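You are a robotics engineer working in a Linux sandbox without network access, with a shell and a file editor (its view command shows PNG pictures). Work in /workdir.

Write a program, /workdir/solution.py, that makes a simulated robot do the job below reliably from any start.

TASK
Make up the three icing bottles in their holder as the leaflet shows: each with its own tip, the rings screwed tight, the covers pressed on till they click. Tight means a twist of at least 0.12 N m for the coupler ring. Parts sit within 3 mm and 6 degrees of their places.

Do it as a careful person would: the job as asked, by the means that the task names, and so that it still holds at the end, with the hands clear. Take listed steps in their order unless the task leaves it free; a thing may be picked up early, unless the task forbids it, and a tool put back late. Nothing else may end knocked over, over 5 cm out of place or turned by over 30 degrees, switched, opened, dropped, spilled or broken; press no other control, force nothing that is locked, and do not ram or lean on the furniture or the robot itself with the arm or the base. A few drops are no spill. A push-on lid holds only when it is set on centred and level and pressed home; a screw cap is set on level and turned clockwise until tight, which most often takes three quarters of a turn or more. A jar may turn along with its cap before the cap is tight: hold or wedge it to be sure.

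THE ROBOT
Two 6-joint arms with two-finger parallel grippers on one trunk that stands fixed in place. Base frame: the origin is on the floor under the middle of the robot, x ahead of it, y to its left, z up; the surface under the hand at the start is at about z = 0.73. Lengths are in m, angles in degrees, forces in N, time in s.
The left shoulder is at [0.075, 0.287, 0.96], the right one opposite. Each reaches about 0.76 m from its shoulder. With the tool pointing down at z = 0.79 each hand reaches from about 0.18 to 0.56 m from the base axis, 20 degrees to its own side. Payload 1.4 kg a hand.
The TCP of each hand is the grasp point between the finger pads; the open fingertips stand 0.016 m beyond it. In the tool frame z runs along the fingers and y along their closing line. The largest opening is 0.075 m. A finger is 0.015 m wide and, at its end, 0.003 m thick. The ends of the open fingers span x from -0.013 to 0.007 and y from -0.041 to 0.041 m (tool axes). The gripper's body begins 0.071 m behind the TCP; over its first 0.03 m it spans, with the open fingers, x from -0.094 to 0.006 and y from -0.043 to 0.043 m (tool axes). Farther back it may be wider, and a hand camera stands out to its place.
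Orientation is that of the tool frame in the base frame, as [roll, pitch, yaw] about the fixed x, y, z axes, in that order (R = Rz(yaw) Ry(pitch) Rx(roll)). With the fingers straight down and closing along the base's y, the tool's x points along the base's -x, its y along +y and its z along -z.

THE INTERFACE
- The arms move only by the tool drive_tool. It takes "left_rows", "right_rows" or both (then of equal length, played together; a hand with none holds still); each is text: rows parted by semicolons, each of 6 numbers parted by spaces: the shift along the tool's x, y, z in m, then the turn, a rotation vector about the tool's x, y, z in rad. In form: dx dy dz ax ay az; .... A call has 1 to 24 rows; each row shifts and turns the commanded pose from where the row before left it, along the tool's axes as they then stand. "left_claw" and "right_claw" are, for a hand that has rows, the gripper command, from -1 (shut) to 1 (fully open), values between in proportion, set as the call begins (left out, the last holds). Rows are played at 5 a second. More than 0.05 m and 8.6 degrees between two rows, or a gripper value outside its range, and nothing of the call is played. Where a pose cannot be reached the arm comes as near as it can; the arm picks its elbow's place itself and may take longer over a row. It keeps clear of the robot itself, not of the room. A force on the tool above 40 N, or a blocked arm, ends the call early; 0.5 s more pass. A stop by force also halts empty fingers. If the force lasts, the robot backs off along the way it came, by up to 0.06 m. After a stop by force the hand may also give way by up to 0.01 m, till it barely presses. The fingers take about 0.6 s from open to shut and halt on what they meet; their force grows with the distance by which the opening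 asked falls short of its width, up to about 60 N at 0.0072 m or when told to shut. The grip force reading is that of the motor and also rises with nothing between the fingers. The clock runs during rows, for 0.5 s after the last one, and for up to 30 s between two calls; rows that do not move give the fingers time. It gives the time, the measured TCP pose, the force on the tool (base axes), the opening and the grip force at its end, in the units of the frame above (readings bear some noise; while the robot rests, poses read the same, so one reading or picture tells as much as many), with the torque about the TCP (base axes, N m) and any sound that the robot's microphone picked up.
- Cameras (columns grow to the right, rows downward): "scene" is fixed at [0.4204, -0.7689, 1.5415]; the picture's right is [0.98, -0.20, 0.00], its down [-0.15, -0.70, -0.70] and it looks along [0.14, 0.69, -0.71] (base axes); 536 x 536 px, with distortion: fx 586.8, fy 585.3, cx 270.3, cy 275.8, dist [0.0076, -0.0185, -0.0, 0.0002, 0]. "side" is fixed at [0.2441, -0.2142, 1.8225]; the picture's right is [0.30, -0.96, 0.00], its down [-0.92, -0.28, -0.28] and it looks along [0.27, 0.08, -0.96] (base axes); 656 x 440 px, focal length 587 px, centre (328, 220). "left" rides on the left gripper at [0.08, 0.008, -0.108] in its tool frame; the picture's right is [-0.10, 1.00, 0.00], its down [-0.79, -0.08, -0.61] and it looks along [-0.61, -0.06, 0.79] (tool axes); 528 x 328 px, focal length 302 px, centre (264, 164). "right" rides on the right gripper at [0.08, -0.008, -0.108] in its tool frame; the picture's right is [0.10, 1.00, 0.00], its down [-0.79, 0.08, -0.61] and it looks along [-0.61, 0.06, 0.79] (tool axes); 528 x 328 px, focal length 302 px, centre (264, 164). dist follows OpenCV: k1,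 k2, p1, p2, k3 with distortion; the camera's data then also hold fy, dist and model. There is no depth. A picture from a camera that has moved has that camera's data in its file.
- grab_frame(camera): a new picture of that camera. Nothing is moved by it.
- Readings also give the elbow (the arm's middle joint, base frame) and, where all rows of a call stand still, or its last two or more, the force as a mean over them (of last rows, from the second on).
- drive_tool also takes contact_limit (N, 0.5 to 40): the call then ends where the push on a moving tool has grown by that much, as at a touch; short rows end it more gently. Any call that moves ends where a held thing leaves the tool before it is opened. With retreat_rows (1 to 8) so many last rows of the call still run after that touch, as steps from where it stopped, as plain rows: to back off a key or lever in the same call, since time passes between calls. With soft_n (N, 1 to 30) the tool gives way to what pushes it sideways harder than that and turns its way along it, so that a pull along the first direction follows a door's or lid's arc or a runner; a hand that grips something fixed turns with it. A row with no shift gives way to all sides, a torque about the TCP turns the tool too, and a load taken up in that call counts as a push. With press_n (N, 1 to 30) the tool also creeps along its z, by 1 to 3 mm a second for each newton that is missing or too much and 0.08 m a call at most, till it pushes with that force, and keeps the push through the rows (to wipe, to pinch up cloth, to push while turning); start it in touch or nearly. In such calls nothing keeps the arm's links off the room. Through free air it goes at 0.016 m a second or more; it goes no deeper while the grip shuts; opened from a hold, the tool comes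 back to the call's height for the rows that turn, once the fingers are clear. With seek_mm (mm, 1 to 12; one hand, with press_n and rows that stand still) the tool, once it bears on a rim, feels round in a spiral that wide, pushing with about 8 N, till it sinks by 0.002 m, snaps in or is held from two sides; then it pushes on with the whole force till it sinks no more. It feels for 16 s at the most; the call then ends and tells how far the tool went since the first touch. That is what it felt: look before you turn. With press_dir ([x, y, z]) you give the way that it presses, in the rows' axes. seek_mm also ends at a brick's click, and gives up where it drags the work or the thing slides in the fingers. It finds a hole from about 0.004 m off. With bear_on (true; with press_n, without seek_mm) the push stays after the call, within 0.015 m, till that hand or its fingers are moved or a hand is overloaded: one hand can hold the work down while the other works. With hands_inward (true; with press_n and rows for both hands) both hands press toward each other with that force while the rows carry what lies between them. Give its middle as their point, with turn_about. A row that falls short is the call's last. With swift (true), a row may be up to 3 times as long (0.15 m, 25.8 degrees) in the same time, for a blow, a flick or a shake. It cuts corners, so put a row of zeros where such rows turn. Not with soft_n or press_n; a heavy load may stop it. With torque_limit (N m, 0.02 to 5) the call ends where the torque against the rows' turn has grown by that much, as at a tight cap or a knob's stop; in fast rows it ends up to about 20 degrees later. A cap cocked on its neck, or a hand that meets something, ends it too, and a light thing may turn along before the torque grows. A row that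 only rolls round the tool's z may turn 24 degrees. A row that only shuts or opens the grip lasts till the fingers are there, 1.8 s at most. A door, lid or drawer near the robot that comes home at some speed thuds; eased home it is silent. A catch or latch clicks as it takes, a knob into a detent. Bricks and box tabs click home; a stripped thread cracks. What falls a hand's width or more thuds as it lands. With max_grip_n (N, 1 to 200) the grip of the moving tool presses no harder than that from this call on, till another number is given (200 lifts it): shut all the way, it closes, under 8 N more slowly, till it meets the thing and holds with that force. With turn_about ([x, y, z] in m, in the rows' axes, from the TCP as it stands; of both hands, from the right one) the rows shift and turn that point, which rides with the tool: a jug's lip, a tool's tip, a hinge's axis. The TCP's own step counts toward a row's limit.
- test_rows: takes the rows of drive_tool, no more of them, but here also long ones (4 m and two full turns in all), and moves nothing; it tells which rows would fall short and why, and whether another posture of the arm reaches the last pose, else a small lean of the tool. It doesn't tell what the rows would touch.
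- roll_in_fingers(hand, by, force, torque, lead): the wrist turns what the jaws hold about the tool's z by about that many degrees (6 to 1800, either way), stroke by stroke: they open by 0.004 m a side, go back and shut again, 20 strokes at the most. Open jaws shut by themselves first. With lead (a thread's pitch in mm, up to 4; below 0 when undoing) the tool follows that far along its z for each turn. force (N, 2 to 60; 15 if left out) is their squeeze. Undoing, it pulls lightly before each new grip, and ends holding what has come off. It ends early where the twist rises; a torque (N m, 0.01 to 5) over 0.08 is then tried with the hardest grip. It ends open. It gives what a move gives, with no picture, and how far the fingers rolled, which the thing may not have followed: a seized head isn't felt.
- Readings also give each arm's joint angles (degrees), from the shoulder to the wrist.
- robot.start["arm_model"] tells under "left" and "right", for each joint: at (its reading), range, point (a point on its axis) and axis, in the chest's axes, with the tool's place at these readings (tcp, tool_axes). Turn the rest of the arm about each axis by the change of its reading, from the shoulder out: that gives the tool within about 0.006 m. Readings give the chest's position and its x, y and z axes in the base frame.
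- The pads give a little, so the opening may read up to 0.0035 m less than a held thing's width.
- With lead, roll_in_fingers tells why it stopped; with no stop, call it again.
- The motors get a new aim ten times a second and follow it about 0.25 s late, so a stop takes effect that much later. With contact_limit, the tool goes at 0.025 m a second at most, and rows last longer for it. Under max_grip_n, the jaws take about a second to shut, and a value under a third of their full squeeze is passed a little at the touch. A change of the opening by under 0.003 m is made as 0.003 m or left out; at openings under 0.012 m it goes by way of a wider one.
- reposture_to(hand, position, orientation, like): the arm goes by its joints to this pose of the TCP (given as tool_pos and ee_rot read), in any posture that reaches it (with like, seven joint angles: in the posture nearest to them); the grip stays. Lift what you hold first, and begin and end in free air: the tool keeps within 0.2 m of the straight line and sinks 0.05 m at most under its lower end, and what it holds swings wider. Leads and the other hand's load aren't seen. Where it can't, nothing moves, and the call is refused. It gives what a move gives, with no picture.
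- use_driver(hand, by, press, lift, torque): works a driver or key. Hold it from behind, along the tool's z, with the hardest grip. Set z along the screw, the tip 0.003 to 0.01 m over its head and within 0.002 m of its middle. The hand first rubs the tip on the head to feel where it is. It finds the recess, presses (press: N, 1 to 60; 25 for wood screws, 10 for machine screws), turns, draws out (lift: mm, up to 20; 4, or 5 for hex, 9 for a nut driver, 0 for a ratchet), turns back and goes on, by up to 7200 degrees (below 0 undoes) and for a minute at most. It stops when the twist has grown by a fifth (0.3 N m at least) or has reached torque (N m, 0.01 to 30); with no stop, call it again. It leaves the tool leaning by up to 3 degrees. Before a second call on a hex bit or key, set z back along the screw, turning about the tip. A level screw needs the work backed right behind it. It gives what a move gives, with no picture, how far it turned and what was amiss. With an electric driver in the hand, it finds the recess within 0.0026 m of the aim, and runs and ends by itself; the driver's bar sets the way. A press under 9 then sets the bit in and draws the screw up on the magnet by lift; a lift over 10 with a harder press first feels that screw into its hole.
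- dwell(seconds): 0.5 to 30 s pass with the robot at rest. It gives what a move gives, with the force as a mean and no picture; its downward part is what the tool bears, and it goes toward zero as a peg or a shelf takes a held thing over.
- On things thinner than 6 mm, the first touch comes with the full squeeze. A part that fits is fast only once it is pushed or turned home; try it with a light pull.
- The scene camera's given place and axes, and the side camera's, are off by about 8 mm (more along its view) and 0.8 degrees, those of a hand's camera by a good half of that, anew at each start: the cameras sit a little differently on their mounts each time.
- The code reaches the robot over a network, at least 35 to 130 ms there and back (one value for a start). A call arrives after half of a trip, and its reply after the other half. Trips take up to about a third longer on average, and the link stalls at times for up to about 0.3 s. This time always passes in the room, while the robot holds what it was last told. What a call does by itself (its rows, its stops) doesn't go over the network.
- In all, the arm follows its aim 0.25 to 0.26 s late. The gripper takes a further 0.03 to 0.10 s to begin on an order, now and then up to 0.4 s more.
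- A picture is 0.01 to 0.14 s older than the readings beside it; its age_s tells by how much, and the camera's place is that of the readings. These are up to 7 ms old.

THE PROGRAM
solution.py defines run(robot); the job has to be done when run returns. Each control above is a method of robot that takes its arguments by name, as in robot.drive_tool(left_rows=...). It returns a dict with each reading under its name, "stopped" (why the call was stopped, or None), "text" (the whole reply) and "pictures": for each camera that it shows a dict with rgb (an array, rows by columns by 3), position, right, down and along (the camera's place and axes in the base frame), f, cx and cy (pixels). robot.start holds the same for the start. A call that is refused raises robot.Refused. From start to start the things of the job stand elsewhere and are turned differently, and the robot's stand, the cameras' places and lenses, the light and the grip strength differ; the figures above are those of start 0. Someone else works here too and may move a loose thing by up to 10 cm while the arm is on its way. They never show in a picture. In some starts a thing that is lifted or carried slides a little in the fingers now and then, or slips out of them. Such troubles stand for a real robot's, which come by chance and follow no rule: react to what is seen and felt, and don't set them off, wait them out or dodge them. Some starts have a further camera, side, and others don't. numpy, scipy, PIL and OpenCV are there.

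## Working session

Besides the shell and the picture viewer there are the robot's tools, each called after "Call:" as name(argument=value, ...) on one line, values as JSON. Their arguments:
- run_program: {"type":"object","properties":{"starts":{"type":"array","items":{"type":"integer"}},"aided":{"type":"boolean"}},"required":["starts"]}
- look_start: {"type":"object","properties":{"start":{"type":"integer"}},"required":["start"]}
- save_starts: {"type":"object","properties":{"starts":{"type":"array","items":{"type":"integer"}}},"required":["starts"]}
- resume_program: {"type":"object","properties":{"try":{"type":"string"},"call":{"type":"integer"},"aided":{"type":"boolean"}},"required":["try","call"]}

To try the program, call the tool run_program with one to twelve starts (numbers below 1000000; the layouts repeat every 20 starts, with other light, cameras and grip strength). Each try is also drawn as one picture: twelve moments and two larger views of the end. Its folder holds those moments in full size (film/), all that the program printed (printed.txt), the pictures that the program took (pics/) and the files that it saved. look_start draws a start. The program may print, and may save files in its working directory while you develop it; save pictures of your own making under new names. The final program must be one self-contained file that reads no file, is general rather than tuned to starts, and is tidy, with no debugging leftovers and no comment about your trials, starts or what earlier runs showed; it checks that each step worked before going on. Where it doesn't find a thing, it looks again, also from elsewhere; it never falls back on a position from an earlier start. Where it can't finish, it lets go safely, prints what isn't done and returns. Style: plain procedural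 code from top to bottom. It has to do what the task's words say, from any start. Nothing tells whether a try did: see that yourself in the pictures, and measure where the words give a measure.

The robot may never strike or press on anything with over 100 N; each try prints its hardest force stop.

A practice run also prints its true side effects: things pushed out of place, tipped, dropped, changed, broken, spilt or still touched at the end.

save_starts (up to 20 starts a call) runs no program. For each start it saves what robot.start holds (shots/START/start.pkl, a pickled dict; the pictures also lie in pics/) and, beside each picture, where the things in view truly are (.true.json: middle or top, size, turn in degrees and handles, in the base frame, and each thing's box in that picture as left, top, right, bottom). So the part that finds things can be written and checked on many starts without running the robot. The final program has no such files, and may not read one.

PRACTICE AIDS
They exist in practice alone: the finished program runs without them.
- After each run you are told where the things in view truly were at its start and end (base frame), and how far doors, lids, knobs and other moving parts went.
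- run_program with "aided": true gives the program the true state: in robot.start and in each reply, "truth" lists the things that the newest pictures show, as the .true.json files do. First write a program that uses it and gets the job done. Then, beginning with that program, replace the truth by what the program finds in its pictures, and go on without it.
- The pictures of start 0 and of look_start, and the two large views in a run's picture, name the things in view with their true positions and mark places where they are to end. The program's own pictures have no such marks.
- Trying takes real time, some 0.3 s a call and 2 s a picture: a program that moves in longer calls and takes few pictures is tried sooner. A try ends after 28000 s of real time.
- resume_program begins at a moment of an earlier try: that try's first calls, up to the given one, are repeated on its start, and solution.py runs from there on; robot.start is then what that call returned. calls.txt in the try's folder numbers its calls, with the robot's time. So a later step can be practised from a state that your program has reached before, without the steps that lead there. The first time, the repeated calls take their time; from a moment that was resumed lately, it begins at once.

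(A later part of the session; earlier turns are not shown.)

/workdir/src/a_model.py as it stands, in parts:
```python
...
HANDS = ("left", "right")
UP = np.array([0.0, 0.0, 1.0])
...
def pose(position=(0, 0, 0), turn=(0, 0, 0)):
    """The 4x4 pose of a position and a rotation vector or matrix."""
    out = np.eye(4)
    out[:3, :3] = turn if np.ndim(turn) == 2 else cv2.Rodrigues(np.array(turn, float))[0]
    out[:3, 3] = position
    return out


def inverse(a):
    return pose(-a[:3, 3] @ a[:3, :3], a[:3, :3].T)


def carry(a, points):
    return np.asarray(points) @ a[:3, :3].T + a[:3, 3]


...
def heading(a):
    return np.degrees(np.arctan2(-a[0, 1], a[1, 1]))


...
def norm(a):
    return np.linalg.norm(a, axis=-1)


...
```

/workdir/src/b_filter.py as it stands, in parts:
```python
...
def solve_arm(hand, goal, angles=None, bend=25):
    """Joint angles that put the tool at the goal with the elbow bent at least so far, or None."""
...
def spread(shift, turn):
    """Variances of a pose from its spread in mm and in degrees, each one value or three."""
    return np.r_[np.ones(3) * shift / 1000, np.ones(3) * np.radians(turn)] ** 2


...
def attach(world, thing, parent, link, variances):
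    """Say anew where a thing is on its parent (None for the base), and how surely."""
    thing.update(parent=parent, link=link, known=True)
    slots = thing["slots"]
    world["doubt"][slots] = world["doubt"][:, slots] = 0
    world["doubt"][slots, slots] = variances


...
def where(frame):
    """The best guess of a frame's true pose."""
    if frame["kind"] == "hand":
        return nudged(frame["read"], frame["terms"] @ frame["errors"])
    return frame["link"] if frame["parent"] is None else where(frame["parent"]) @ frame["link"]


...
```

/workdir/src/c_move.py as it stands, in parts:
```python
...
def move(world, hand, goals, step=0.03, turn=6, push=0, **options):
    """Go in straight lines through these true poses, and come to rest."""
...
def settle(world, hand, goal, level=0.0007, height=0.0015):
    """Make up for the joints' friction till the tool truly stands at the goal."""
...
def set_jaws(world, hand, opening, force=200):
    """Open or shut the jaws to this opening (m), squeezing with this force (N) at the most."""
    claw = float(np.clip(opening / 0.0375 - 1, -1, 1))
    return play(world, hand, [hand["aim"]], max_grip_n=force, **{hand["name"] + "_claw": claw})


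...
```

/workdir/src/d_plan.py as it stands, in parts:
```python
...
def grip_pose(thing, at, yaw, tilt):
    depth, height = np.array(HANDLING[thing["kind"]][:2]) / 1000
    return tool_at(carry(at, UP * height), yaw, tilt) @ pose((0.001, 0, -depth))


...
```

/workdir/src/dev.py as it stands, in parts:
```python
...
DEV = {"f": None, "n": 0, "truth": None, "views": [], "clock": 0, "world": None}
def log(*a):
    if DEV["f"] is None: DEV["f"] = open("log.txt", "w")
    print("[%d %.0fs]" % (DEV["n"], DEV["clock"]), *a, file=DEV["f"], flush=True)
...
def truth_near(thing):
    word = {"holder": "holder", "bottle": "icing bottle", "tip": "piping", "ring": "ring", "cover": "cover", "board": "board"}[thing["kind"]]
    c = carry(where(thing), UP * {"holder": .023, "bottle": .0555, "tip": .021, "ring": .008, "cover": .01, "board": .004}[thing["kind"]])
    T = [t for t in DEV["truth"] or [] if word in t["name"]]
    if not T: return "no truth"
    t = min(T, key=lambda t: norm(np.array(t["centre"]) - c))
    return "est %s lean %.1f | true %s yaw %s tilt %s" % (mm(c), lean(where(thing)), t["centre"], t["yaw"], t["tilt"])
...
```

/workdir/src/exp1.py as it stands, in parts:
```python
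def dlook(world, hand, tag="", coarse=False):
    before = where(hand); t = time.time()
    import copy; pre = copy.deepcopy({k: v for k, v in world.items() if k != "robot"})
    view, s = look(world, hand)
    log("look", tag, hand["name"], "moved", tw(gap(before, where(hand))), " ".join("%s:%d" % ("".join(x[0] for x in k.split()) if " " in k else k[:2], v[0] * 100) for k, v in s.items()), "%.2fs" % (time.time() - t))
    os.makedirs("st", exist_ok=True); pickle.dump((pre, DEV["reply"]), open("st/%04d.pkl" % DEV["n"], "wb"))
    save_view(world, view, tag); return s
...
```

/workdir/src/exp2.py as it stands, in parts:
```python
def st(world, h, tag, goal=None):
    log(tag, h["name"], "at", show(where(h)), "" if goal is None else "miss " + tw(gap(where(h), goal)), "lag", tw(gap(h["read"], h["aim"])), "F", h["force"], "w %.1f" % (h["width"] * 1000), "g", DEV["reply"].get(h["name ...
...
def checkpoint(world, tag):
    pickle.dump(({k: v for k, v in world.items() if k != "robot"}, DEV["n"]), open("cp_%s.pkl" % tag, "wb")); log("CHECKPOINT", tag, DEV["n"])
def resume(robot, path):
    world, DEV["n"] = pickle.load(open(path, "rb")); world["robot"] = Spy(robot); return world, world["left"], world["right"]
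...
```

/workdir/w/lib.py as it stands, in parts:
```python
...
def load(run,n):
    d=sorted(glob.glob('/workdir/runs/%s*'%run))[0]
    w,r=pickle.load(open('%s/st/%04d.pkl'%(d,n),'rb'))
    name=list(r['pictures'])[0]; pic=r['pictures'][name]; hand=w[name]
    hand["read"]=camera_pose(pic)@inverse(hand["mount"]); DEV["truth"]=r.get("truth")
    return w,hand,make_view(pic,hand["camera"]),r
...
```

```bash
cd /workdir; cat src/exp1.py; cat src/exp2.py; cat src/run3.py
```

```text
def dlook(world, hand, tag="", coarse=False):
    before = where(hand); t = time.time()
    import copy; pre = copy.deepcopy({k: v for k, v in world.items() if k != "robot"})
    view, s = look(world, hand)
    log("look", tag, hand["name"], "moved", tw(gap(before, where(hand))), " ".join("%s:%d" % ("".join(x[0] for x in k.split()) if " " in k else k[:2], v[0] * 100) for k, v in s.items()), "%.2fs" % (time.time() - t))
    os.makedirs("st", exist_ok=True); pickle.dump((pre, DEV["reply"]), open("st/%04d.pkl" % DEV["n"], "wb"))
    save_view(world, view, tag); return s
def prepare(robot):
    robot = Spy(robot); world = new_world(robot); L, R = world["left"], world["right"]
    for h, y in ((L, .3), (R, -.3)):
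        move(world, h, [tool_at((.27, y, .95), 0, 0), tool_at((.25, y, .85), 0, -10)])
        for w in (.075, .03):
            set_jaws(world, h, w); log("mount", calibrate_camera(world, h), tw(gap(h["mount"], h["camera"]["link"])), h["width"])
        set_jaws(world, h, .075); move(world, h, [tool_at((.3, y, .97), 0, 0)])
    things_from_truth(world, json_truth())
    for h, ps in ((L, [((.42, .2, .97), 0, 0), ((.45, .1, .92), -20, 20)]), (R, [((.42, -.15, .95), 10, 0), ((.45, -.2, .85), 20, 30)])):
        for i, p in enumerate(ps):
            move(world, h, [tool_at(*p)]); dlook(world, h, "cal", i == 0)
        move(world, h, [tool_at((.35, .3 if h is L else -.3, .95), 0, 20)])
    return world, L, R
def json_truth():
    T = [("marble bottle holder", .532, .035, -90), ("bottle board", .522, .035, -90), ("pink icing bottle", .582, .335, -84), ("green icing bottle", .542, .235, -99), ("yellow icing bottle", .472, .335, -76),
         ("gold piping tip", .597, -.15, -90), ("black piping tip", .522, -.15, -90), ("silver piping tip", .447, -.15, -90)] + [(n, x, y, -90) for n, y in (("coupler ring", -.22), ("tip cover", -.285)) for x in (.447, .522, .597)]
    return [dict(name=n, centre=[x, y, 0], yaw=a, foot_top_z=[.73 if "board" in n else .738]) for n, x, y, a in T]
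def st(world, h, tag, goal=None):
    log(tag, h["name"], "at", show(where(h)), "" if goal is None else "miss " + tw(gap(where(h), goal)), "lag", tw(gap(h["read"], h["aim"])), "F", h["force"], "w %.1f" % (h["width"] * 1000), "g", DEV["reply"].get(h["name"] + "_finger_force"))
def refind(world, thing):
    word = thing["name"].split()[0] if thing["kind"] in ("bottle", "tip") else thing["kind"]
    T = [t for t in DEV["truth"] if word in t["name"] and {"bottle": "icing", "tip": "piping"}.get(thing["kind"], "") in t["name"]]
    if not T: return
    t = min(T, key=lambda t: norm(np.array(t["centre"][:2]) - where(thing)[:2, 3]))
    if norm(np.array(t["centre"][:2]) - where(thing)[:2, 3]) > 0.004:
        log("refind", thing["name"], t["centre"])
        attach(world, thing, None, pose([*t["centre"][:2], t["foot_top_z"][0]]) @ spun(t["yaw"] + 90), spread((1, 1, .1), (.05, .05, .3)))
        return True
def checkpoint(world, tag):
    pickle.dump(({k: v for k, v in world.items() if k != "robot"}, DEV["n"]), open("cp_%s.pkl" % tag, "wb")); log("CHECKPOINT", tag, DEV["n"])
def resume(robot, path):
    world, DEV["n"] = pickle.load(open(path, "rb")); world["robot"] = Spy(robot); return world, world["left"], world["right"]
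def take(world, hand, thing, yaw, tilt):
    kind = thing["kind"]; half, force = HANDLING[kind][2:4]
    goal = lambda: grip_pose(thing, where(thing), yaw, tilt)
    set_jaws(world, hand, open_width(thing))
    for k in range(3):
        travel(world, hand, raised(goal(), 0.05))
        world["robot"].dwell(seconds=1)
        dlook(world, hand, "pre")
        if not refind(world, thing): break
    move(world, hand, [raised(goal(), 0.008)], 0.012); dlook(world, hand, "near")
    move(world, hand, [raised(goal(), 0.002)], 0.004)
    ok = settle(world, hand, goal(), 0.0012, 0.0012); st(world, hand, "settled %s" % ok, goal())
    set_jaws(world, hand, 0, force); st(world, hand, "shut", goal())
    link = inverse(where(hand)) @ where(thing); link[1, 3] = 0
    attach(world, thing, hand, link, spread(1, 2)); hand["held"] = thing; hand["grip"] = hand["width"]
    move(world, hand, [where(hand), raised(where(hand), 0.015)], 0.008); st(world, hand, "lifted")
    dlook(world, hand, "held"); log(truth_near(thing))
def release(world, hand):
    thing = hand["held"]; at = where(thing); hand["held"] = None
    move(world, hand, [where(hand)], 0.005); at = where(thing)
    set_jaws(world, hand, open_width(thing) - 0.008)
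    attach(world, thing, None, at, spread(1.5, 2))
def pocket(world, i):
    return where(world["holder"]) @ pose((0, (1 - i) * POCKET_PITCH / 1000, POCKET_FLOOR / 1000))
def put(world, hand, seat, yaw):
    thing = hand["held"]; other = other_hand(world, hand); mouth = HANDLING[thing["kind"]][4] / 1000
    def goal(h):
        at = raised(seat(), h) @ inverse(thing["link"])
        return at if thing["kind"] == "bottle" else raised(seat(), h) @ spun(yaw - heading(at)) @ inverse(thing["link"])
    travel(world, hand, goal(mouth + 0.014)); dlook(world, hand, "hover")
    log("watch", watch(world, other, raised(seat(), mouth)[:3, 3]), show(where(other))); dlook(world, other, "watch"); log(truth_near(thing))
    for attempt in range(3):
        move(world, hand, [goal(mouth + 0.006)], 0.004)
        settle(world, hand, goal(mouth + 0.004), 0.002, 0.003); dlook(world, hand, "mouth"); dlook(world, other, "mouth"); log(truth_near(thing))
        ok = settle(world, hand, goal(mouth + 0.003)); st(world, hand, "settled %s" % ok, goal(mouth + 0.003))
        left = lower(world, hand, goal(-0.008)) - 0.008; st(world, hand, "lowered %.1f bearing %.1f" % (left * 1000, bearing(hand) * 1000), goal(0))
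        dlook(world, hand, "in"); dlook(world, other, "in"); log(truth_near(thing))
        if left < mouth * 0.6: return left
    raise Trouble("stuck")
def plan(world, thing, seat, hands):
    for tilt in range(20, 51, 5):
        for hand in hands:
            mouth = HANDLING[thing["kind"]][4] / 1000
            square = thing["kind"] == "bottle"
            a = best_grip(world, hand, thing, where(thing), tilt, [heading(where(thing))] if square else range(-90, 91, 10), max(0.05, seat[2, 3] + mouth + 0.02 - where(thing)[2, 3]))
            b = best_grip(world, hand, thing, seat, tilt, [heading(seat)] if square else range(-90, 91, 10), mouth + 0.02)
            if a[0] is not None and b[0] is not None: log("plan", thing["name"], hand["name"], tilt, a, b); return hand, tilt, a[0], b[0]
    raise Trouble("no plan " + thing["name"])
def on(thing, height):
    return lambda: pose(carry(where(thing), UP * height))
def fetch(world, thing, seat):
    for attempt in range(3):
        for h in HANDS: park(world, world[h])
        hand, tilt, a, b = plan(world, thing, seat(), [world["left"], world["right"]])
        home = thing["link"]
        try:
            take(world, hand, thing, a, tilt); put(world, hand, seat, b); return hand
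        except Trouble as e:
            log("TROUBLE", e, show(where(hand)))
            if "slipped" not in str(e): raise
            hand["held"] = None; attach(world, thing, None, home, spread(3, 1))
            set_jaws(world, hand, 0.075); move(world, hand, [raised(where(hand), 0.04)]); world["robot"].grab_frame(camera="scene")
            log([t for t in DEV["truth"] if thing["kind"] in t["name"]]); refind(world, thing)
def leave(world, hand):
    thing = hand["held"]; release(world, hand); dlook(world, hand, "rel"); dlook(world, other_hand(world, hand), "rel"); log(truth_near(thing))
    move(world, hand, [where(hand) @ pose((0, 0, -0.045))], 0.012); park(world, other_hand(world, hand))
def run(robot):
    world, L, R = resume(robot, "/workdir/runs/011_start0/cp_bottles.pkl"); park(world, R)
    for name, tip in (("yellow", "black"), ("green", "silver"), ("pink", "gold")):
        leave(world, fetch(world, world[tip + " tip"], on(world[name + " bottle"], 0.0995)))
    checkpoint(world, "tips")
    hand = fetch(world, world["ring 1"], on(world["yellow bottle"], 0.09))
    checkpoint(world, "ring")
```

View /workdir/start0/pics/000_scene.png

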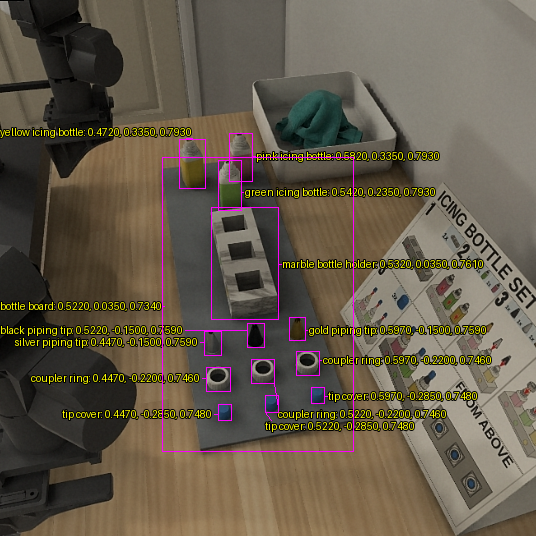

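```bash
cd /workdir; ls runs; tail -n 25 runs/013_start0/log.txt | cut -c1-260; tail -n 5 runs/013_start0/calls.txt | cut -c1-200; grep -n CHECK runs/013_start0/log.txt; cat w/lg.sh w/cat.py w/lib.py; ls runs/013_start0/ov | tail -n 12
```

```text
003_start0
004_start0
004_start1
004_start2
004_start3
004_start4
004_start5
005_start0
006_start0
007_start0
008_start0
009_start0
010_start0
011_start0
012_start0
013_start0
[298 382s] look rel right moved [-1.8  0.8 -0. ] [-0.1  0.2  0.2] ho:77 bo:83 pb:69 gb:42 gt:67 st:2 0.68s
[299 382s] look rel left moved [0.4 0.  0.2] [-0.  -0.1  0.1] ho:59 bo:82 pb:79 gb:81 yb:69 gt:47 r1:65 r2:75 c1:89 c2:81 0.95s
[299 382s] est [532.9 118.  868.8] lean 1.6 | true [0.532, 0.117, 0.868] yaw -82.0 tilt 0
[301 389s] CHECKPOINT tips 301
[302 394s] plan ring 1 right 25 (10, np.float64(0.014994352928548112)) (20, 0.015)
[306 400s] look pre right moved [-0.2  0.1  0.3] [ 0.1 -0.1  0.1] ho:72 bo:80 gb:59 yb:75 r1:93 r2:92 r3:88 c1:86 c2:87 c3:91 0.79s
[308 402s] look near right moved [-0.1  0.3  0.3] [-0.   0.1  0.1] ho:74 bo:82 yb:67 r1:91 r2:90 r3:80 c1:85 c2:88 0.65s
[310 405s] settled True right at [ 440.3 -221.8  758.3] yaw 9.8 lean 155.0 miss [ 0.1  0.5 -0.5] [-0.3 -0.1  0.2] lag [-1.3 -0.3 -1.6] [-0.5  0.2  0.2] F [-0.6  0.4  0.1] w 59.7 g 0.1
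[311 408s] shut right at [ 440.2 -222.   757.8] yaw 9.7 lean 154.9 miss [0.2 0.7 0. ] [0.1 0.1 0.3] lag [-1.3 -0.1 -1.1] [-0.2  0.4  0.4] F [-0.1 -1.   0.5] w 36.5 g 12.5
[312 410s] lifted right at [ 439.  -222.1  769.9] yaw 9.7 lean 155.3  lag [1.3 0.  2.9] [ 0.  -0.4  0. ] F [-0.1  0.  -1.8] w 36.5 g 12.1
[313 410s] look held right moved [-0.4  0.1 -0.1] [-0.   0.   0.1] ho:73 bo:81 gb:84 yb:81 r1:78 r2:91 r3:86 c1:86 c2:88 c3:91 1.06s
[313 410s] est [ 445.4 -220.7  757.9] lean 0.6 | true [0.446, -0.221, 0.758] yaw -180.0 tilt 0
[315 414s] look hover right moved [-0.7 -0.2 -0.3] [0.1 0.3 0.2] ho:68 bo:78 pb:71 gb:80 yb:79 gt:67 bt:87 st:15 r1:75 0.88s
[316 418s] watch True [454.1  66.2 977.6] yaw -54.4 lean 130.2
[317 418s] look watch left moved [0.3 0.3 0.4] [-0.  -0.1  0.2] bo:85 yb:65 bt:89 st:16 r1:49 r2:84 r3:83 c1:88 c2:90 c3:87 1.47s
[317 418s] est [533.7 -47.6 913.4] lean 0.3 | true [0.533, -0.048, 0.913] yaw -170.0 tilt 1
[320 421s] look mouth right moved [-0.6 -0.2 -0.4] [-0.   0.1  0. ] ho:72 bo:81 pb:73 gb:81 yb:76 gt:74 bt:90 st:12 r1:74 0.91s
[321 421s] look mouth left moved [0.2 0.  0.5] [-0.  -0.1  0.2] bo:85 yb:63 bt:93 st:16 r1:55 r2:85 r3:84 c1:88 c2:90 c3:88 1.70s
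[321 421s] est [533.7 -47.  901.7] lean 0.1 | true [0.533, -0.047, 0.902] yaw -170.0 tilt 0
[325 425s] settled True right at [526.3 -49.9 913.4] yaw 20.0 lean 154.6 miss [ 0.   0.2 -1.3] [-0.1  0.1 -0. ] lag [-0.7  0.9  2.8] [ 0.  -0.1  0.2] F [4.5 2.2 1.7] w 36.5 g 12.8
[348 449s] lowered 9.1 bearing 18.6 right at [527.9 -47.6 866.2] yaw 20.2 lean 153.9 miss [-1.6 -2.1 -9.1] [-0.4  0.7 -0.2] lag [ -5.9  -4.4 -18.7] [-1.1  2.3  0.1] F [4.1 1.  5.2] w 36.5 g 12.1
[349 449s] look in right moved [-0.7 -0.   0. ] [ 0.  -0.1  0.1] ho:72 bo:80 pb:73 gb:74 yb:78 gt:76 bt:60 st:10 r1:74 1.13s
[350 449s] look in left moved [0.6 0.  0.3] [-0. -0.  0.] bo:86 yb:58 st:14 r1:54 r2:84 r3:82 c1:89 c2:89 c3:88 3.02s
[350 449s] est [534.4 -44.6 854.2] lean 0.5 | true [0.534, -0.045, 0.855] yaw -169.0 tilt 2
[350 449s] CHECKPOINT ring 350
346 446.5 s drive_tool
347 447.5 s drive_tool
348 448.6 s drive_tool
349 448.7 s grab_frame
350 449.2 s grab_frame
71:[301 389s] CHECKPOINT tips 301
92:[350 449s] CHECKPOINT ring 350
#!/bin/bash
# usage: lg.sh run [grep-regex] [from] [to]
f=$(ls -d /workdir/runs/$1* | head -1)/log.txt
awk -v a=${3:-0} -v b=${4:-99999} '{n=substr($1,2)+0; if (n>=a && n<=b) print}' $f | grep -E "${2:-.}" | sed 's/  */ /g; s/\[ /[/g; s/ [0-9]*s\]/]/; s/np.float64//g; s/\([0-9]\.[0-9][0-9][0-9][0-9]\)[0-9]*/\1/g; s/ left/ L/; s/ right/ R/' | cut -c1-${W:-200}
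import sys,cv2,numpy as np,glob
# usage: cat.py run cols scale prefix...
d=glob.glob('/workdir/runs/%s*'%sys.argv[1])[0]; cols=int(sys.argv[2]); s=float(sys.argv[3])
ims=[]
for p in sys.argv[4:]:
    f=sorted(glob.glob('%s/ov/%04d*'%(d,int(p))))[0]; im=cv2.imread(f); im=cv2.resize(im,None,fx=s,fy=s,interpolation=cv2.INTER_AREA)
    cv2.putText(im,f.split('/')[-1][:-4],(4,14),0,.5,(0,255,0),1); ims.append(im)
while len(ims)%cols: ims.append(ims[0]*0)
cv2.imwrite('/workdir/w/m.png',np.vstack([np.hstack(ims[i:i+cols]) for i in range(0,len(ims),cols)]))
import sys,glob,pickle,copy
src="".join(open('/workdir/src/'+f).read() for f in ("a_model.py","b_filter.py","c_move.py","d_plan.py","dev.py"))
exec(src)
def load(run,n):
    d=sorted(glob.glob('/workdir/runs/%s*'%run))[0]
    w,r=pickle.load(open('%s/st/%04d.pkl'%(d,n),'rb'))
    name=list(r['pictures'])[0]; pic=r['pictures'][name]; hand=w[name]
    hand["read"]=camera_pose(pic)@inverse(hand["mount"]); DEV["truth"]=r.get("truth")
    return w,hand,make_view(pic,hand["camera"]),r
def free(w,hand,mm_=6,deg=2):
    s=hand["slots"][-6:]; w["doubt"][s,s]+=spread(mm_,deg)
0295_l_in.jpg
0298_r_rel.jpg
0299_l_rel.jpg
0306_r_pre.jpg
0308_r_near.jpg
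0313_r_held.jpg
0315_r_hover.jpg
0317_l_watch.jpg
0320_r_mouth.jpg
0321_l_mouth.jpg
0349_r_in.jpg
0350_l_in.jpg
```

```bash
cd /workdir; python3 w/cat.py 013 2 0.6 320 321 349 350
```

```text
(no output)
```

View /workdir/w/m.png

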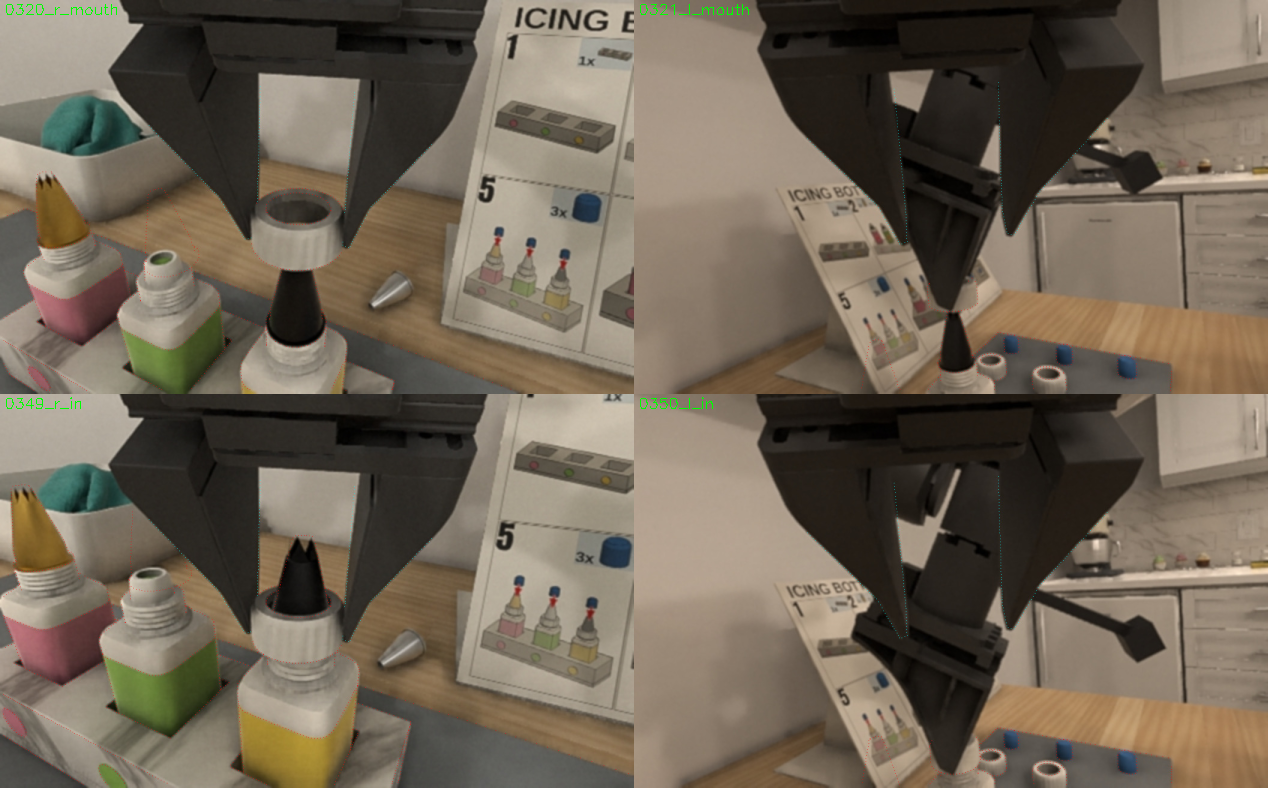

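View /workdir/w/leaf.png

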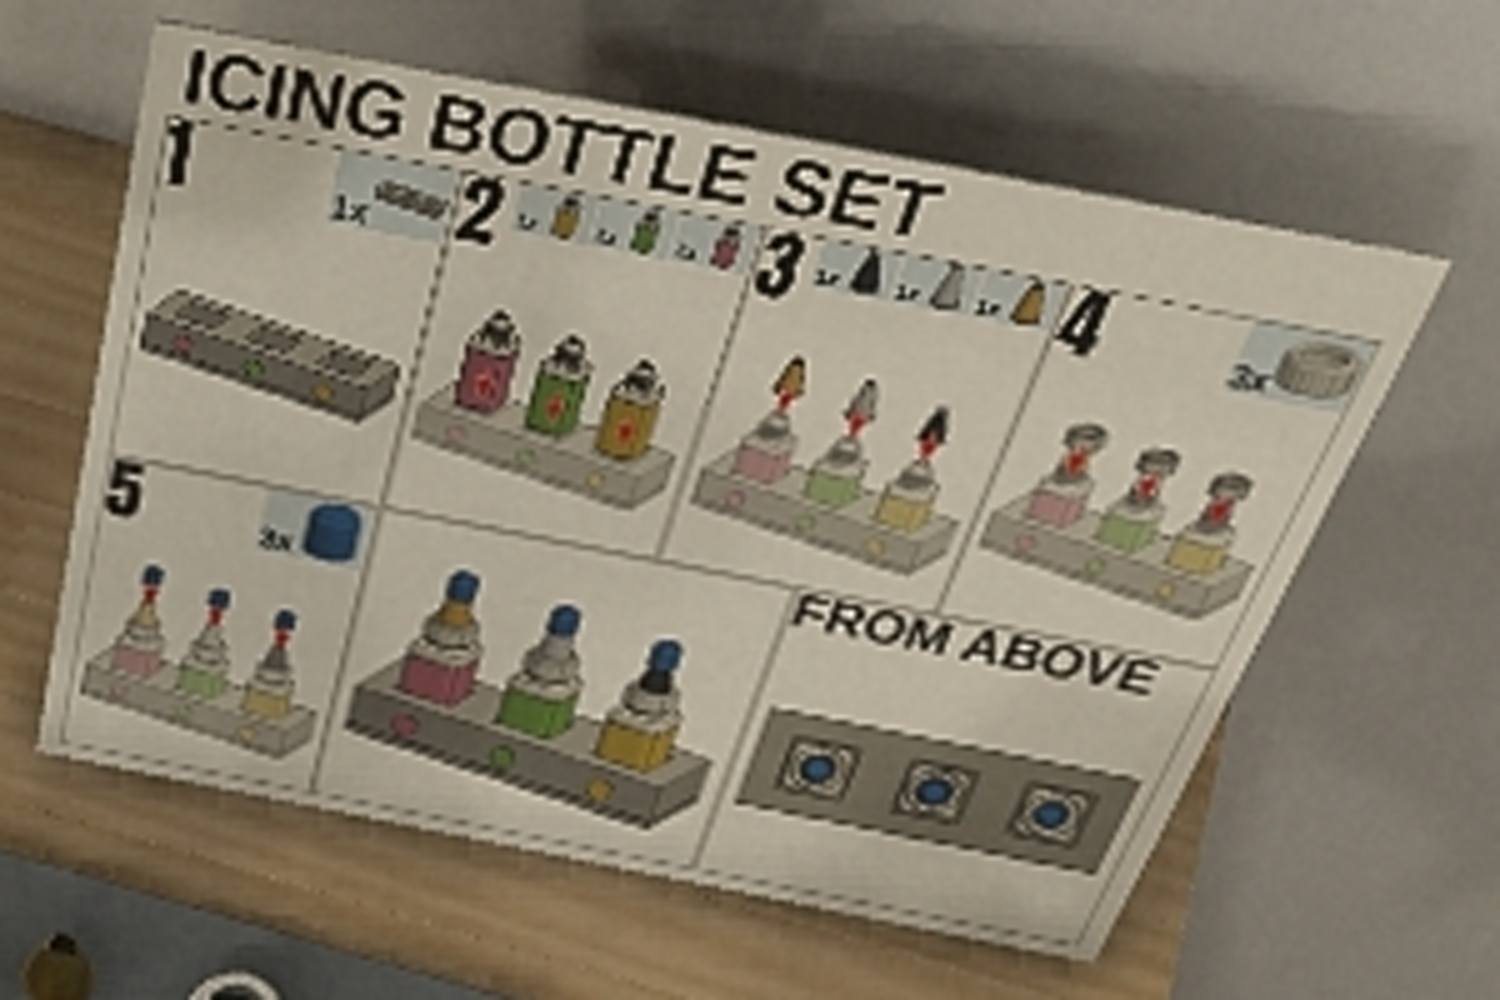

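```bash
cd /workdir; cat > w/t10.py <<'E'
exec(open('/workdir/w/lib.py').read())
world,n=pickle.load(open('/workdir/runs/013_start0/cp_ring.pkl','rb'))
ring=world['ring 1']
for nm in ('yellow','green','pink'):
    b=world[nm+' bottle']; at=pose(carry(where(b),UP*0.093))
    for hn in HANDS:
        h=world[hn]
        for tilt in (0,10,15,20,25,30,40):
            s=''
            for yaw in range(-120,121,10):
                a=solve_arm(h,grip_pose(ring,at,yaw,tilt),bend=20)
                s+=' . ' if a is None else '%2d '%a[2]
            if s.strip(' .'): print(nm[0],hn[0],'%2d'%tilt,s)
print('      ',''.join('%2d '%(abs(y)/10) for y in range(-120,121,10)))
print(world['left']['limits'])
E
python3 w/t10.py
```

```text
y l 30  .  .  .  .  . 31 40 45 47 46 44 39 27  .  .  .  .  .  .  .  .  .  .  .  . 
y l 40  .  .  . 33 50 60 66 70 72 72 69 65 58 47 24  .  .  .  .  .  .  .  .  .  . 
y r 15  .  .  .  .  .  .  .  .  .  .  .  .  . 23 25 26 25 22  .  .  .  .  .  .  . 
y r 20  .  .  .  .  .  .  .  .  . 26 35 41 45 48 49 49 49 47 44 39 33  .  .  .  . 
y r 25  .  .  .  .  .  .  .  . 25 40 48 54 58 61 63 63 62 60 57 52 46 36  .  .  . 
y r 30  .  .  .  .  .  .  .  . 35 49 58 64 69 72 73 74 73 71 67 62 55 45 27  .  . 
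y r 40  .  .  .  .  .  .  .  . 47 62 72 80 85 89 91 91 90 87 83 77 69 57 39  .  . 
g l 20  .  .  .  . 26 35 40 43 45 46 45 43 41 36 27  .  .  .  .  .  .  .  .  .  . 
g l 25  .  .  . 31 43 50 54 58 60 60 60 58 55 50 44 33  .  .  .  .  .  .  .  .  . 
g l 30  .  . 20 42 53 60 65 69 71 72 71 69 66 61 54 44 26  .  .  .  .  .  .  .  . 
g l 40  .  . 38 56 67 76 82 86 89 89 89 87 83 77 69 58 40  .  .  .  .  .  .  .  . 
g r 25  .  .  .  .  .  .  .  .  .  .  .  .  .  . 29 32 32 29 20  .  .  .  .  .  . 
g r 30  .  .  .  .  .  .  .  .  .  .  . 22 38 46 50 52 52 50 46 39 24  .  .  .  . 
g r 40  .  .  .  .  .  .  .  .  .  . 38 54 63 69 73 75 75 73 70 63 54 39  .  .  . 
p l  0 41  .  .  .  .  .  .  .  .  .  .  .  .  .  .  .  .  .  . 35 42 48  .  .  . 
p l 10  . 35 35 35 36 36 36 37 37 37 37 37 36 36 36 36 36 35 35  .  .  .  .  .  . 
p l 15  . 35 39 43 46 49 51 52 53 54 54 54 53 52 50 48 45 42 38  .  .  .  .  .  . 
p l 20  .  . 42 49 54 58 61 64 65 66 66 66 65 63 60 57 53 47 40  .  .  .  .  .  . 
p l 25  .  . 45 53 60 65 70 73 75 76 77 76 75 72 69 64 59 51 42  .  .  .  .  .  . 
p l 30  .  . 47 57 66 72 77 81 84 85 86 85 83 80 76 71 64 55 44  .  .  .  .  .  . 
p l 40  .  . 49 64 75 84 90 95 99 101 101 100 98 94 89 82 72 61 44  .  .  .  .  .  . 
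p r 40  .  .  .  .  .  .  .  .  .  .  .  .  . 27 41 46 48 47 43 33  .  .  .  .  . 
       12 11 10  9  8  7  6  5  4  3  2  1  0  1  2  3  4  5  6  7  8  9 10 11 12 
[[-142.  167.]
 [ -82.  112.]
 [   8.  169.]
 [ -82.   82.]
 [   8.  172.]
 [-112.  112.]]
```

```bash
cd /workdir; cat > src/run4.py <<'E'
def mz(h): return DEV["reply"][h["name"] + "_moment"]
def tr(world, word, n=1):
    c = where(world["yellow bottle"])[:2, 3]
    return [(t["name"][:9], t["centre"], t["yaw"], t["tilt"]) for t in DEV["truth"] if norm(np.array(t["centre"][:2]) - c) < 0.02 or "holder" in t["name"]]
def run(robot):
    world, L, R = resume(robot, "/workdir/runs/013_start0/cp_ring.pkl")
    ring, b = world["ring 1"], world["yellow bottle"]; hand = R; tilt = 25
    def goal(yaw, h): return grip_pose(ring, pose(carry(where(b), UP * h)), yaw, tilt)
    h = 0.099; yaw = 20
    for k in range(7):
        for part in range(3):
            to = yaw + (-15 - yaw) / (3 - part)
            goals = [goal(y, h) for y in np.linspace(yaw, to, 5)[1:]]
            r = move(world, hand, goals, push=2, torque_limit=0.25); yaw = heading(where(hand))
            st(world, hand, "turned M %s" % mz(hand), goals[-1])
            world["robot"].grab_frame(camera="right"); log(tr(world, ""))
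            if r["stopped"]: break
        dlook(world, hand, "turn"); dlook(world, L, "turn"); log(truth_near(ring))
        h = where(ring)[2, 3] - where(b)[2, 3]
        hand["held"] = None; at = where(ring); attach(world, ring, None, at, spread(1.5, 2))
        set_jaws(world, hand, 0.05)
        move(world, hand, [goal(y, h) for y in np.linspace(yaw, 60, 9)]); yaw = 60
        dlook(world, hand, "back"); log(truth_near(ring), "h", h)
        settle(world, hand, goal(yaw, h), 0.0012, 0.0012); st(world, hand, "back", goal(yaw, h))
        set_jaws(world, hand, 0, 12)
        link = inverse(where(hand)) @ where(ring); link[1, 3] = 0
        attach(world, ring, hand, link, spread(1, 2)); hand["held"] = ring; hand["grip"] = hand["width"]
        if r["stopped"]: checkpoint(world, "stop%d" % k)
E
./mk.sh a_model.py b_filter.py c_move.py d_plan.py dev.py exp1.py exp2.py run4.py
```

```text
(no output)
```

Call:
resume_program(try="013_start0", call=350, aided=true)

```text
start 0: the program ran to its end; ended at 588 s after 110 calls; force stops 0; side effects: coupler pink is still touched; picture: runs/014_start0/film.png
truly, at the start (base frame, m): marble bottle holder middle [0.532, 0.035, 0.761], turned -90.0 degrees; pink icing bottle middle [0.582, 0.335, 0.793], turned -84.0 degrees; gold piping tip middle [0.597, -0.15, 0.759], turned -90.0 degrees; green icing bottle middle [0.542, 0.235, 0.793], turned -99.0 degrees; silver piping tip middle [0.447, -0.15, 0.759], turned -90.0 degrees; yellow icing bottle middle [0.472, 0.335, 0.793], turned -76.0 degrees; black piping tip middle [0.522, -0.15, 0.759], turned -90.0 degrees; coupler ring middle [0.447, -0.22, 0.746], turned 180.0 degrees; tip cover middle [0.447, -0.285, 0.748], turned 180.0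 degrees; coupler ring middle [0.522, -0.22, 0.746], turned 180.0 degrees; tip cover middle [0.522, -0.285, 0.748], turned 180.0 degrees; coupler ring middle [0.597, -0.22, 0.746], turned 180.0 degrees; tip cover middle [0.597, -0.285, 0.748], turned 180.0 degrees; bottle board middle [0.522, 0.035, 0.734], turned -90.0 degrees
truly, at the end (base frame, m): marble bottle holder middle [0.532, 0.035, 0.761], turned -90.0 degrees; pink icing bottle middle [0.532, 0.117, 0.802], turned -90.0 degrees; gold piping tip middle [0.532, 0.117, 0.868], turned -82.0 degrees; green icing bottle middle [0.532, 0.034, 0.802], turned -90.0 degrees; silver piping tip middle [0.697, -0.062, 0.739], turned 22.0 degrees; yellow icing bottle middle [0.532, -0.047, 0.803], turned -94.0 degrees; black piping tip middle [0.533, -0.047, 0.868], turned -72.0 degrees; coupler ring middle [0.532, -0.047, 0.849], turned 90.0 degrees; tip cover middle [0.447, -0.285, 0.748], turned 180.0 degrees; coupler ring middle [0.522, -0.22, 0.746], turned 180.0 degrees; tip cover middle [0.522, -0.285, 0.748], turned 180.0 degrees; coupler ring middle [0.597, -0.22, 0.746], turned 180.0 degrees; tip cover middle [0.597, -0.285, 0.748], turned 180.0 degrees; bottle board middle [0.522, 0.035, 0.734], turned -90.0 degrees; icing bottle leaflet middle [0.801, -0.315, 0.863], turned -85.0 degrees
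```

```bash
cd /workdir; W=230 w/lg.sh 014 'turned|REPLY|coupler' | sed "s/('marble bo', //; s/'yellow ic', //; s/'black pip', //; s/'coupler r', //; s/lean [0-9.]* //" | cut -c1-200
```

```text
[351] turned M [0.08, -0.02, 0.03] R at [525.6 -48.3 865. ] yaw 8.5 miss [0.9 0.4 0.7] [-0.2 -0.3 -0.2] lag [-4.3 -2.6 -8.7] [-1.1 1.3 -0.1] F [-1.2 -0.4 1. ] w 35.4 g 12.3
[352] [[0.532, 0.035, 0.761], -90.0, 0), ([0.534, -0.047, 0.804], -91.0, 4), ([0.539, -0.047, 0.869], -73.0, 4), ([0.538, -0.047, 0.854], -172.0, 4)]
[353] turned M [-0.03, -0.05, 0.06] R at [525.4 -47. 865.1] yaw -2.7 miss [1. 0.5 0.7] [-0.2 -0.3 -0.6] lag [-4. -2.3 -8.7] [-1. 1.2 -0.5] F [-1.8 -0.5 0.8] w 35.4 g 12.0
[354] [[0.532, 0.035, 0.761], -90.0, 0), ([0.534, -0.048, 0.804], -91.0, 4), ([0.539, -0.049, 0.869], -73.0, 4), ([0.538, -0.048, 0.854], 177.0, 4)]
[355] turned M [0.01, -0.09, 0.04] R at [525.7 -45.6 865.1] yaw -14.5 miss [1. 0.4 0.7] [-0.1 -0.4 -0.5] lag [-3.6 -1.9 -8.4] [-0.8 1.2 -0.5] F [-2. -0.9 0.4] w 35.4 g 11.8
[356] [[0.532, 0.035, 0.761], -90.0, 0), ([0.534, -0.048, 0.804], -91.0, 4), ([0.538, -0.05, 0.869], -73.0, 4), ([0.538, -0.049, 0.854], 165.0, 4)]
[366] turned M [0.08, -0.04, 0.01] R at [527.7 -50.9 863. ] yaw 35.2 miss [-0.1 0.1 2.8] [0.1 -0.3 -0.2] lag [-5.5 -3.3 -6.9] [-0.8 1.3 -0.3] F [-0.6 1. -0.1] w 35.4 g 12.1
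[367] [[0.532, 0.035, 0.761], -90.0, 0), ([0.532, -0.047, 0.803], -93.0, 0), ([0.532, -0.047, 0.868], -71.0, 0), ([0.532, -0.047, 0.853], 142.0, 0)]
[368] turned M [-0.02, -0.05, 0.0] R at [526.1 -48.3 862.8] yaw 10.4 miss [0.4 0.2 3. ] [-0.2 -0. -0.3] lag [-4.9 -2.8 -6.5] [-1. 1.6 -0.3] F [-0.3 0.1 0.9] w 35.4 g 12.0
[369] [[0.532, 0.035, 0.761], -90.0, 0), ([0.532, -0.047, 0.803], -95.0, 0), ([0.532, -0.048, 0.868], -72.0, 0), ([0.532, -0.047, 0.853], 117.0, 0)]
[370] turned M [0.07, -0.06, 0.07] R at [525.8 -45.2 862.9] yaw -14.8 miss [0.8 0. 3. ] [-0. -0.4 -0.2] lag [-3.9 -2.3 -6.2] [-0.7 1.2 -0.1] F [-1.1 -0.1 -0.3] w 35.4 g 12.6
[371] [[0.532, 0.035, 0.761], -90.0, 0), ([0.532, -0.047, 0.803], -95.0, 0), ([0.532, -0.048, 0.868], -72.0, 0), ([0.532, -0.047, 0.852], 92.0, 0)]
[381] turned M [-0.04, -0.04, 0.02] R at [528.1 -51.3 864.1] yaw 35.4 miss [-0.4 0.4 -0.3] [-0.1 0.1 -0.4] lag [-5.7 -3.2 -9.9] [-1. 1.6 -0.5] F [0.1 0.4 1.3] w 35.4 g 16.2
[382] [[0.532, 0.035, 0.761], -90.0, 0), ([0.532, -0.047, 0.803], -94.0, 0), ([0.532, -0.047, 0.868], -71.0, 0), ([0.533, -0.047, 0.852], 69.0, 0)]
[383] turned M [0.03, -0.04, 0.03] R at [526.4 -48. 864. ] yaw 10.4 miss [0.1 -0.1 -0.2] [0. 0.1 -0.3] lag [-5.2 -3.2 -9.7] [-0.8 1.7 -0.3] F [-1.2 0.1 1.1] w 35.4 g 15.5
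[384] [[0.532, 0.035, 0.761], -90.0, 0), ([0.532, -0.047, 0.803], -94.0, 0), ([0.532, -0.047, 0.868], -71.0, 0), ([0.533, -0.047, 0.852], 44.0, 0)]
[385] turned M [0.0, -0.01, 0.04] R at [526.7 -45.8 864.2] yaw -14.7 miss [-0. 0.6 -0.3] [-0.1 -0.4 -0.3] lag [-4.7 -1.7 -9.5] [-0.8 1.2 -0.3] F [-2.2 -1.1 1. ] w 35.4 g 16.0
[386] [[0.532, 0.035, 0.761], -90.0, 0), ([0.533, -0.047, 0.803], -94.0, 1), ([0.533, -0.048, 0.868], -71.0, 1), ([0.533, -0.048, 0.852], 19.0, 1)]
[400] turned M [0.02, 0.02, 0.07] R at [526.8 -52. 861.7] yaw 35.3 miss [0.8 1.1 1.5] [-0.2 -0.4 -0.3] lag [-4.6 -2.4 -8.2] [-1.1 1.2 -0.4] F [0.4 0.8 2.9] w 35.7 g 15.3
[401] [[0.532, 0.035, 0.761], -90.0, 0), ([0.532, -0.047, 0.802], -94.0, 0), ([0.532, -0.047, 0.868], -71.0, 0), ([0.532, -0.047, 0.852], -4.0, 0)]
[402] turned M [0.01, -0.05, 0.01] R at [525.1 -48.9 861.8] yaw 10.6 miss [1.4 0.8 1.4] [-0. -0.8 -0.5] lag [-3.9 -2.3 -8.2] [-0.9 0.9 -0.5] F [-0.6 0.1 0.9] w 35.7 g 15.7
[403] [[0.532, 0.035, 0.761], -90.0, 0), ([0.532, -0.047, 0.802], -95.0, 0), ([0.532, -0.047, 0.868], -72.0, 0), ([0.532, -0.047, 0.851], -28.0, 0)]
[404] turned M [0.04, 0.0, 0.02] R at [524.8 -45.1 861.8] yaw -14.6 miss [1.8 -0.1 1.3] [-0.2 -0.9 -0.4] lag [-2.9 -2.4 -7.9] [-0.9 0.6 -0.3] F [-1.4 -1.7 1.1] w 35.7 g 15.8
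[405] [[0.532, 0.035, 0.761], -90.0, 0), ([0.532, -0.047, 0.802], -95.0, 0), ([0.532, -0.047, 0.868], -72.0, 0), ([0.532, -0.047, 0.851], -54.0, 0)]
[418] turned M [-0.01, -0.01, 0.0] R at [527.4 -51.3 858.4] yaw 35.0 miss [0.2 0.4 4. ] [-0.1 -0.4 -0. ] lag [-5. -3.1 -5.9] [-1. 1.2 -0.1] F [0.5 0.6 1.9] w 35.7 g 11.7
[419] [[0.532, 0.035, 0.761], -90.0, 0), ([0.532, -0.047, 0.802], -95.0, 0), ([0.533, -0.047, 0.868], -72.0, 0), ([0.532, -0.047, 0.851], -76.0, 0)]
[420] turned M [-0.02, -0.08, 0.02] R at [526. -48.6 858. ] yaw 10.3 miss [0.5 0.5 4.4] [-0.1 -0.5 -0.3] lag [-4.8 -2.6 -5.3] [-0.9 1.1 -0.3] F [0.1 -0.8 2.2] w 35.7 g 11.5
[421] [[0.532, 0.035, 0.761], -90.0, 0), ([0.532, -0.047, 0.802], -95.0, 0), ([0.533, -0.047, 0.868], -72.0, 0), ([0.532, -0.047, 0.851], -100.0, 0)]
[422] turned M [0.06, 0.01, 0.08] R at [525.5 -45. 857.9] yaw -14.5 miss [1.1 -0.1 4.5] [-0. -0.7 -0.5] lag [-3.5 -2.5 -4.7] [-0.7 0.8 -0.4] F [-1.4 -0.9 -0.3] w 35.7 g 11.4
[423] [[0.532, 0.035, 0.761], -90.0, 0), ([0.532, -0.047, 0.802], -95.0, 0), ([0.533, -0.047, 0.868], -72.0, 0), ([0.532, -0.047, 0.851], -125.0, 0)]
[431] turned M [0.01, -0.04, -0.01] R at [527.9 -50.9 860.3] yaw 35.3 miss [-0.3 0. 1.3] [-0.2 -0.5 -0.3] lag [-5.4 -3.6 -8.5] [-1.1 1.1 -0.4] F [-0.8 -0.3 0.3] w 36.0 g 6.9
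[432] [[0.532, 0.035, 0.761], -90.0, 0), ([0.532, -0.047, 0.802], -95.0, 0), ([0.533, -0.047, 0.868], -72.0, 0), ([0.532, -0.047, 0.85], -148.0, 0)]
[433] turned M [-0.02, -0.05, 0.03] R at [526.2 -48.5 860.4] yaw 10.7 miss [0.3 0.3 1.2] [-0.3 -0.4 -0.6] lag [-5. -2.8 -8.4] [-1.1 1.3 -0.5] F [-0.1 -1.7 0.8] w 35.7 g 11.5
[434] [[0.532, 0.035, 0.761], -90.0, 0), ([0.532, -0.047, 0.802], -95.0, 0), ([0.533, -0.047, 0.868], -72.0, 0), ([0.532, -0.047, 0.85], -172.0, 0)]
[435] turned M [0.06, 0.0, 0.05] R at [525.8 -44.9 860.2] yaw -14.5 miss [0.8 -0.3 1.4] [-0.1 -0.3 -0.5] lag [-3.9 -2.6 -7.8] [-0.8 1.2 -0.4] F [-1. -1.2 1.5] w 35.7 g 11.2
[436] [[0.532, 0.035, 0.761], -90.0, 0), ([0.532, -0.047, 0.802], -95.0, 0), ([0.533, -0.047, 0.868], -72.0, 0), ([0.532, -0.047, 0.85], 163.0, 0)]
[444] turned M [0.03, 0.04, 0.03] R at [528. -50.8 860.9] yaw 35.1 miss [-0.4 -0.1 0.1] [-0.2 -0.4 -0.1] lag [-5.4 -3.7 -9.6] [-1. 1.3 -0.2] F [-0.4 -0.9 1.9] w 36.0 g 8.7
[445] [[0.532, 0.035, 0.761], -90.0, 0), ([0.532, -0.047, 0.802], -95.0, 0), ([0.533, -0.047, 0.868], -72.0, 0), ([0.532, -0.047, 0.85], 139.0, 0)]
[446] turned M [0.1, 0.01, -0.02] R at [526.1 -47.8 860.4] yaw 10.3 miss [0.3 -0.4 0.6] [0.1 -0.3 -0.2] lag [-4.9 -3.4 -9. ] [-0.8 1.4 -0.2] F [-1.9 -1.1 0.3] w 36.0 g 7.7
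[447] [[0.532, 0.035, 0.761], -90.0, 0), ([0.532, -0.047, 0.802], -95.0, 0), ([0.533, -0.047, 0.868], -72.0, 0), ([0.532, -0.047, 0.85], 114.0, 0)]
[448] turned M [0.05, 0.01, 0.02] R at [526.1 -44.9 860.4] yaw -14.6 miss [0.5 -0.3 0.6] [-0. -0.3 -0.4] lag [-4.2 -2.7 -8.5] [-0.7 1.3 -0.4] F [-1.6 -0.7 0.5] w 36.0 g 7.1
[449] [[0.532, 0.035, 0.761], -90.0, 0), ([0.532, -0.047, 0.802], -95.0, 0), ([0.533, -0.047, 0.868], -72.0, 0), ([0.532, -0.047, 0.849], 90.0, 0)]
```

```bash
cd /workdir; python3 - <<'E'
s=open('src/run4.py').read()
s=s.replace('''    h = 0.099; yaw = 20
    for k in range(7):''','''    h = 0.099; yaw = 20
    for k in range(16):''').replace('''        dlook(world, hand, "turn"); dlook(world, L, "turn"); log(truth_near(ring))''','''        dlook(world, hand, "turn"); dlook(world, L, "turn"); log(truth_near(ring))
        if k == 6: checkpoint(world, "k6")''').replace('''        if r["stopped"]: checkpoint(world, "stop%d" % k)''','''        if r["stopped"]:
            checkpoint(world, "stop%d" % k); DEV["stops"] = DEV.get("stops", 0) + 1
            if DEV["stops"] > 1: break''').replace('if r["stopped"]: break\n        dlook','if r["stopped"]: break\n        dlook')
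open('src/run4.py','w').write(s)
E
./mk.sh a_model.py b_filter.py c_move.py d_plan.py dev.py exp1.py exp2.py run4.py; python3 w/cat.py 014 2 0.6 357 358 450 451
```

```text
(no output)
```

Call:
resume_program(try="013_start0", call=350, aided=true)

```text
start 0: the program ran to its end; ended at 778 s after 262 calls; force stops 0; side effects: coupler pink is still touched; picture: runs/015_start0/film.png
truly, at the start (base frame, m): marble bottle holder middle [0.532, 0.035, 0.761], turned -90.0 degrees; pink icing bottle middle [0.582, 0.335, 0.793], turned -84.0 degrees; gold piping tip middle [0.597, -0.15, 0.759], turned -90.0 degrees; green icing bottle middle [0.542, 0.235, 0.793], turned -99.0 degrees; silver piping tip middle [0.447, -0.15, 0.759], turned -90.0 degrees; yellow icing bottle middle [0.472, 0.335, 0.793], turned -76.0 degrees; black piping tip middle [0.522, -0.15, 0.759], turned -90.0 degrees; coupler ring middle [0.447, -0.22, 0.746], turned 180.0 degrees; tip cover middle [0.447, -0.285, 0.748], turned 180.0 degrees; coupler ring middle [0.522, -0.22, 0.746], turned 180.0 degrees; tip cover middle [0.522, -0.285, 0.748], turned 180.0 degrees; coupler ring middle [0.597, -0.22, 0.746], turned 180.0 degrees; tip cover middle [0.597, -0.285, 0.748], turned 180.0 degrees; bottle board middle [0.522, 0.035, 0.734], turned -90.0 degrees
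truly, at the end (base frame, m): marble bottle holder middle [0.533, 0.035, 0.761], turned -90.0 degrees; pink icing bottle middle [0.532, 0.117, 0.802], turned -90.0 degrees; gold piping tip middle [0.532, 0.117, 0.868], turned -82.0 degrees; green icing bottle middle [0.533, 0.034, 0.802], turned -90.0 degrees; silver piping tip middle [0.697, -0.062, 0.739], turned 22.0 degrees; yellow icing bottle middle [0.532, -0.047, 0.803], turned -93.0 degrees; black piping tip middle [0.531, -0.047, 0.868], turned -74.0 degrees; coupler ring middle [0.532, -0.047, 0.845], turned -167.0 degrees; tip cover middle [0.447, -0.285, 0.748], turned 180.0 degrees; coupler ring middle [0.522, -0.22, 0.746], turned 180.0 degrees; tip cover middle [0.522, -0.285, 0.748], turned 180.0 degrees; coupler ring middle [0.597, -0.22, 0.746], turned 180.0 degrees; tip cover middle [0.597, -0.285, 0.748], turned 180.0 degrees; bottle board middle [0.522, 0.035, 0.734], turned -90.0 degrees; icing bottle leaflet middle [0.801, -0.315, 0.863], turned -85.0 degrees
```

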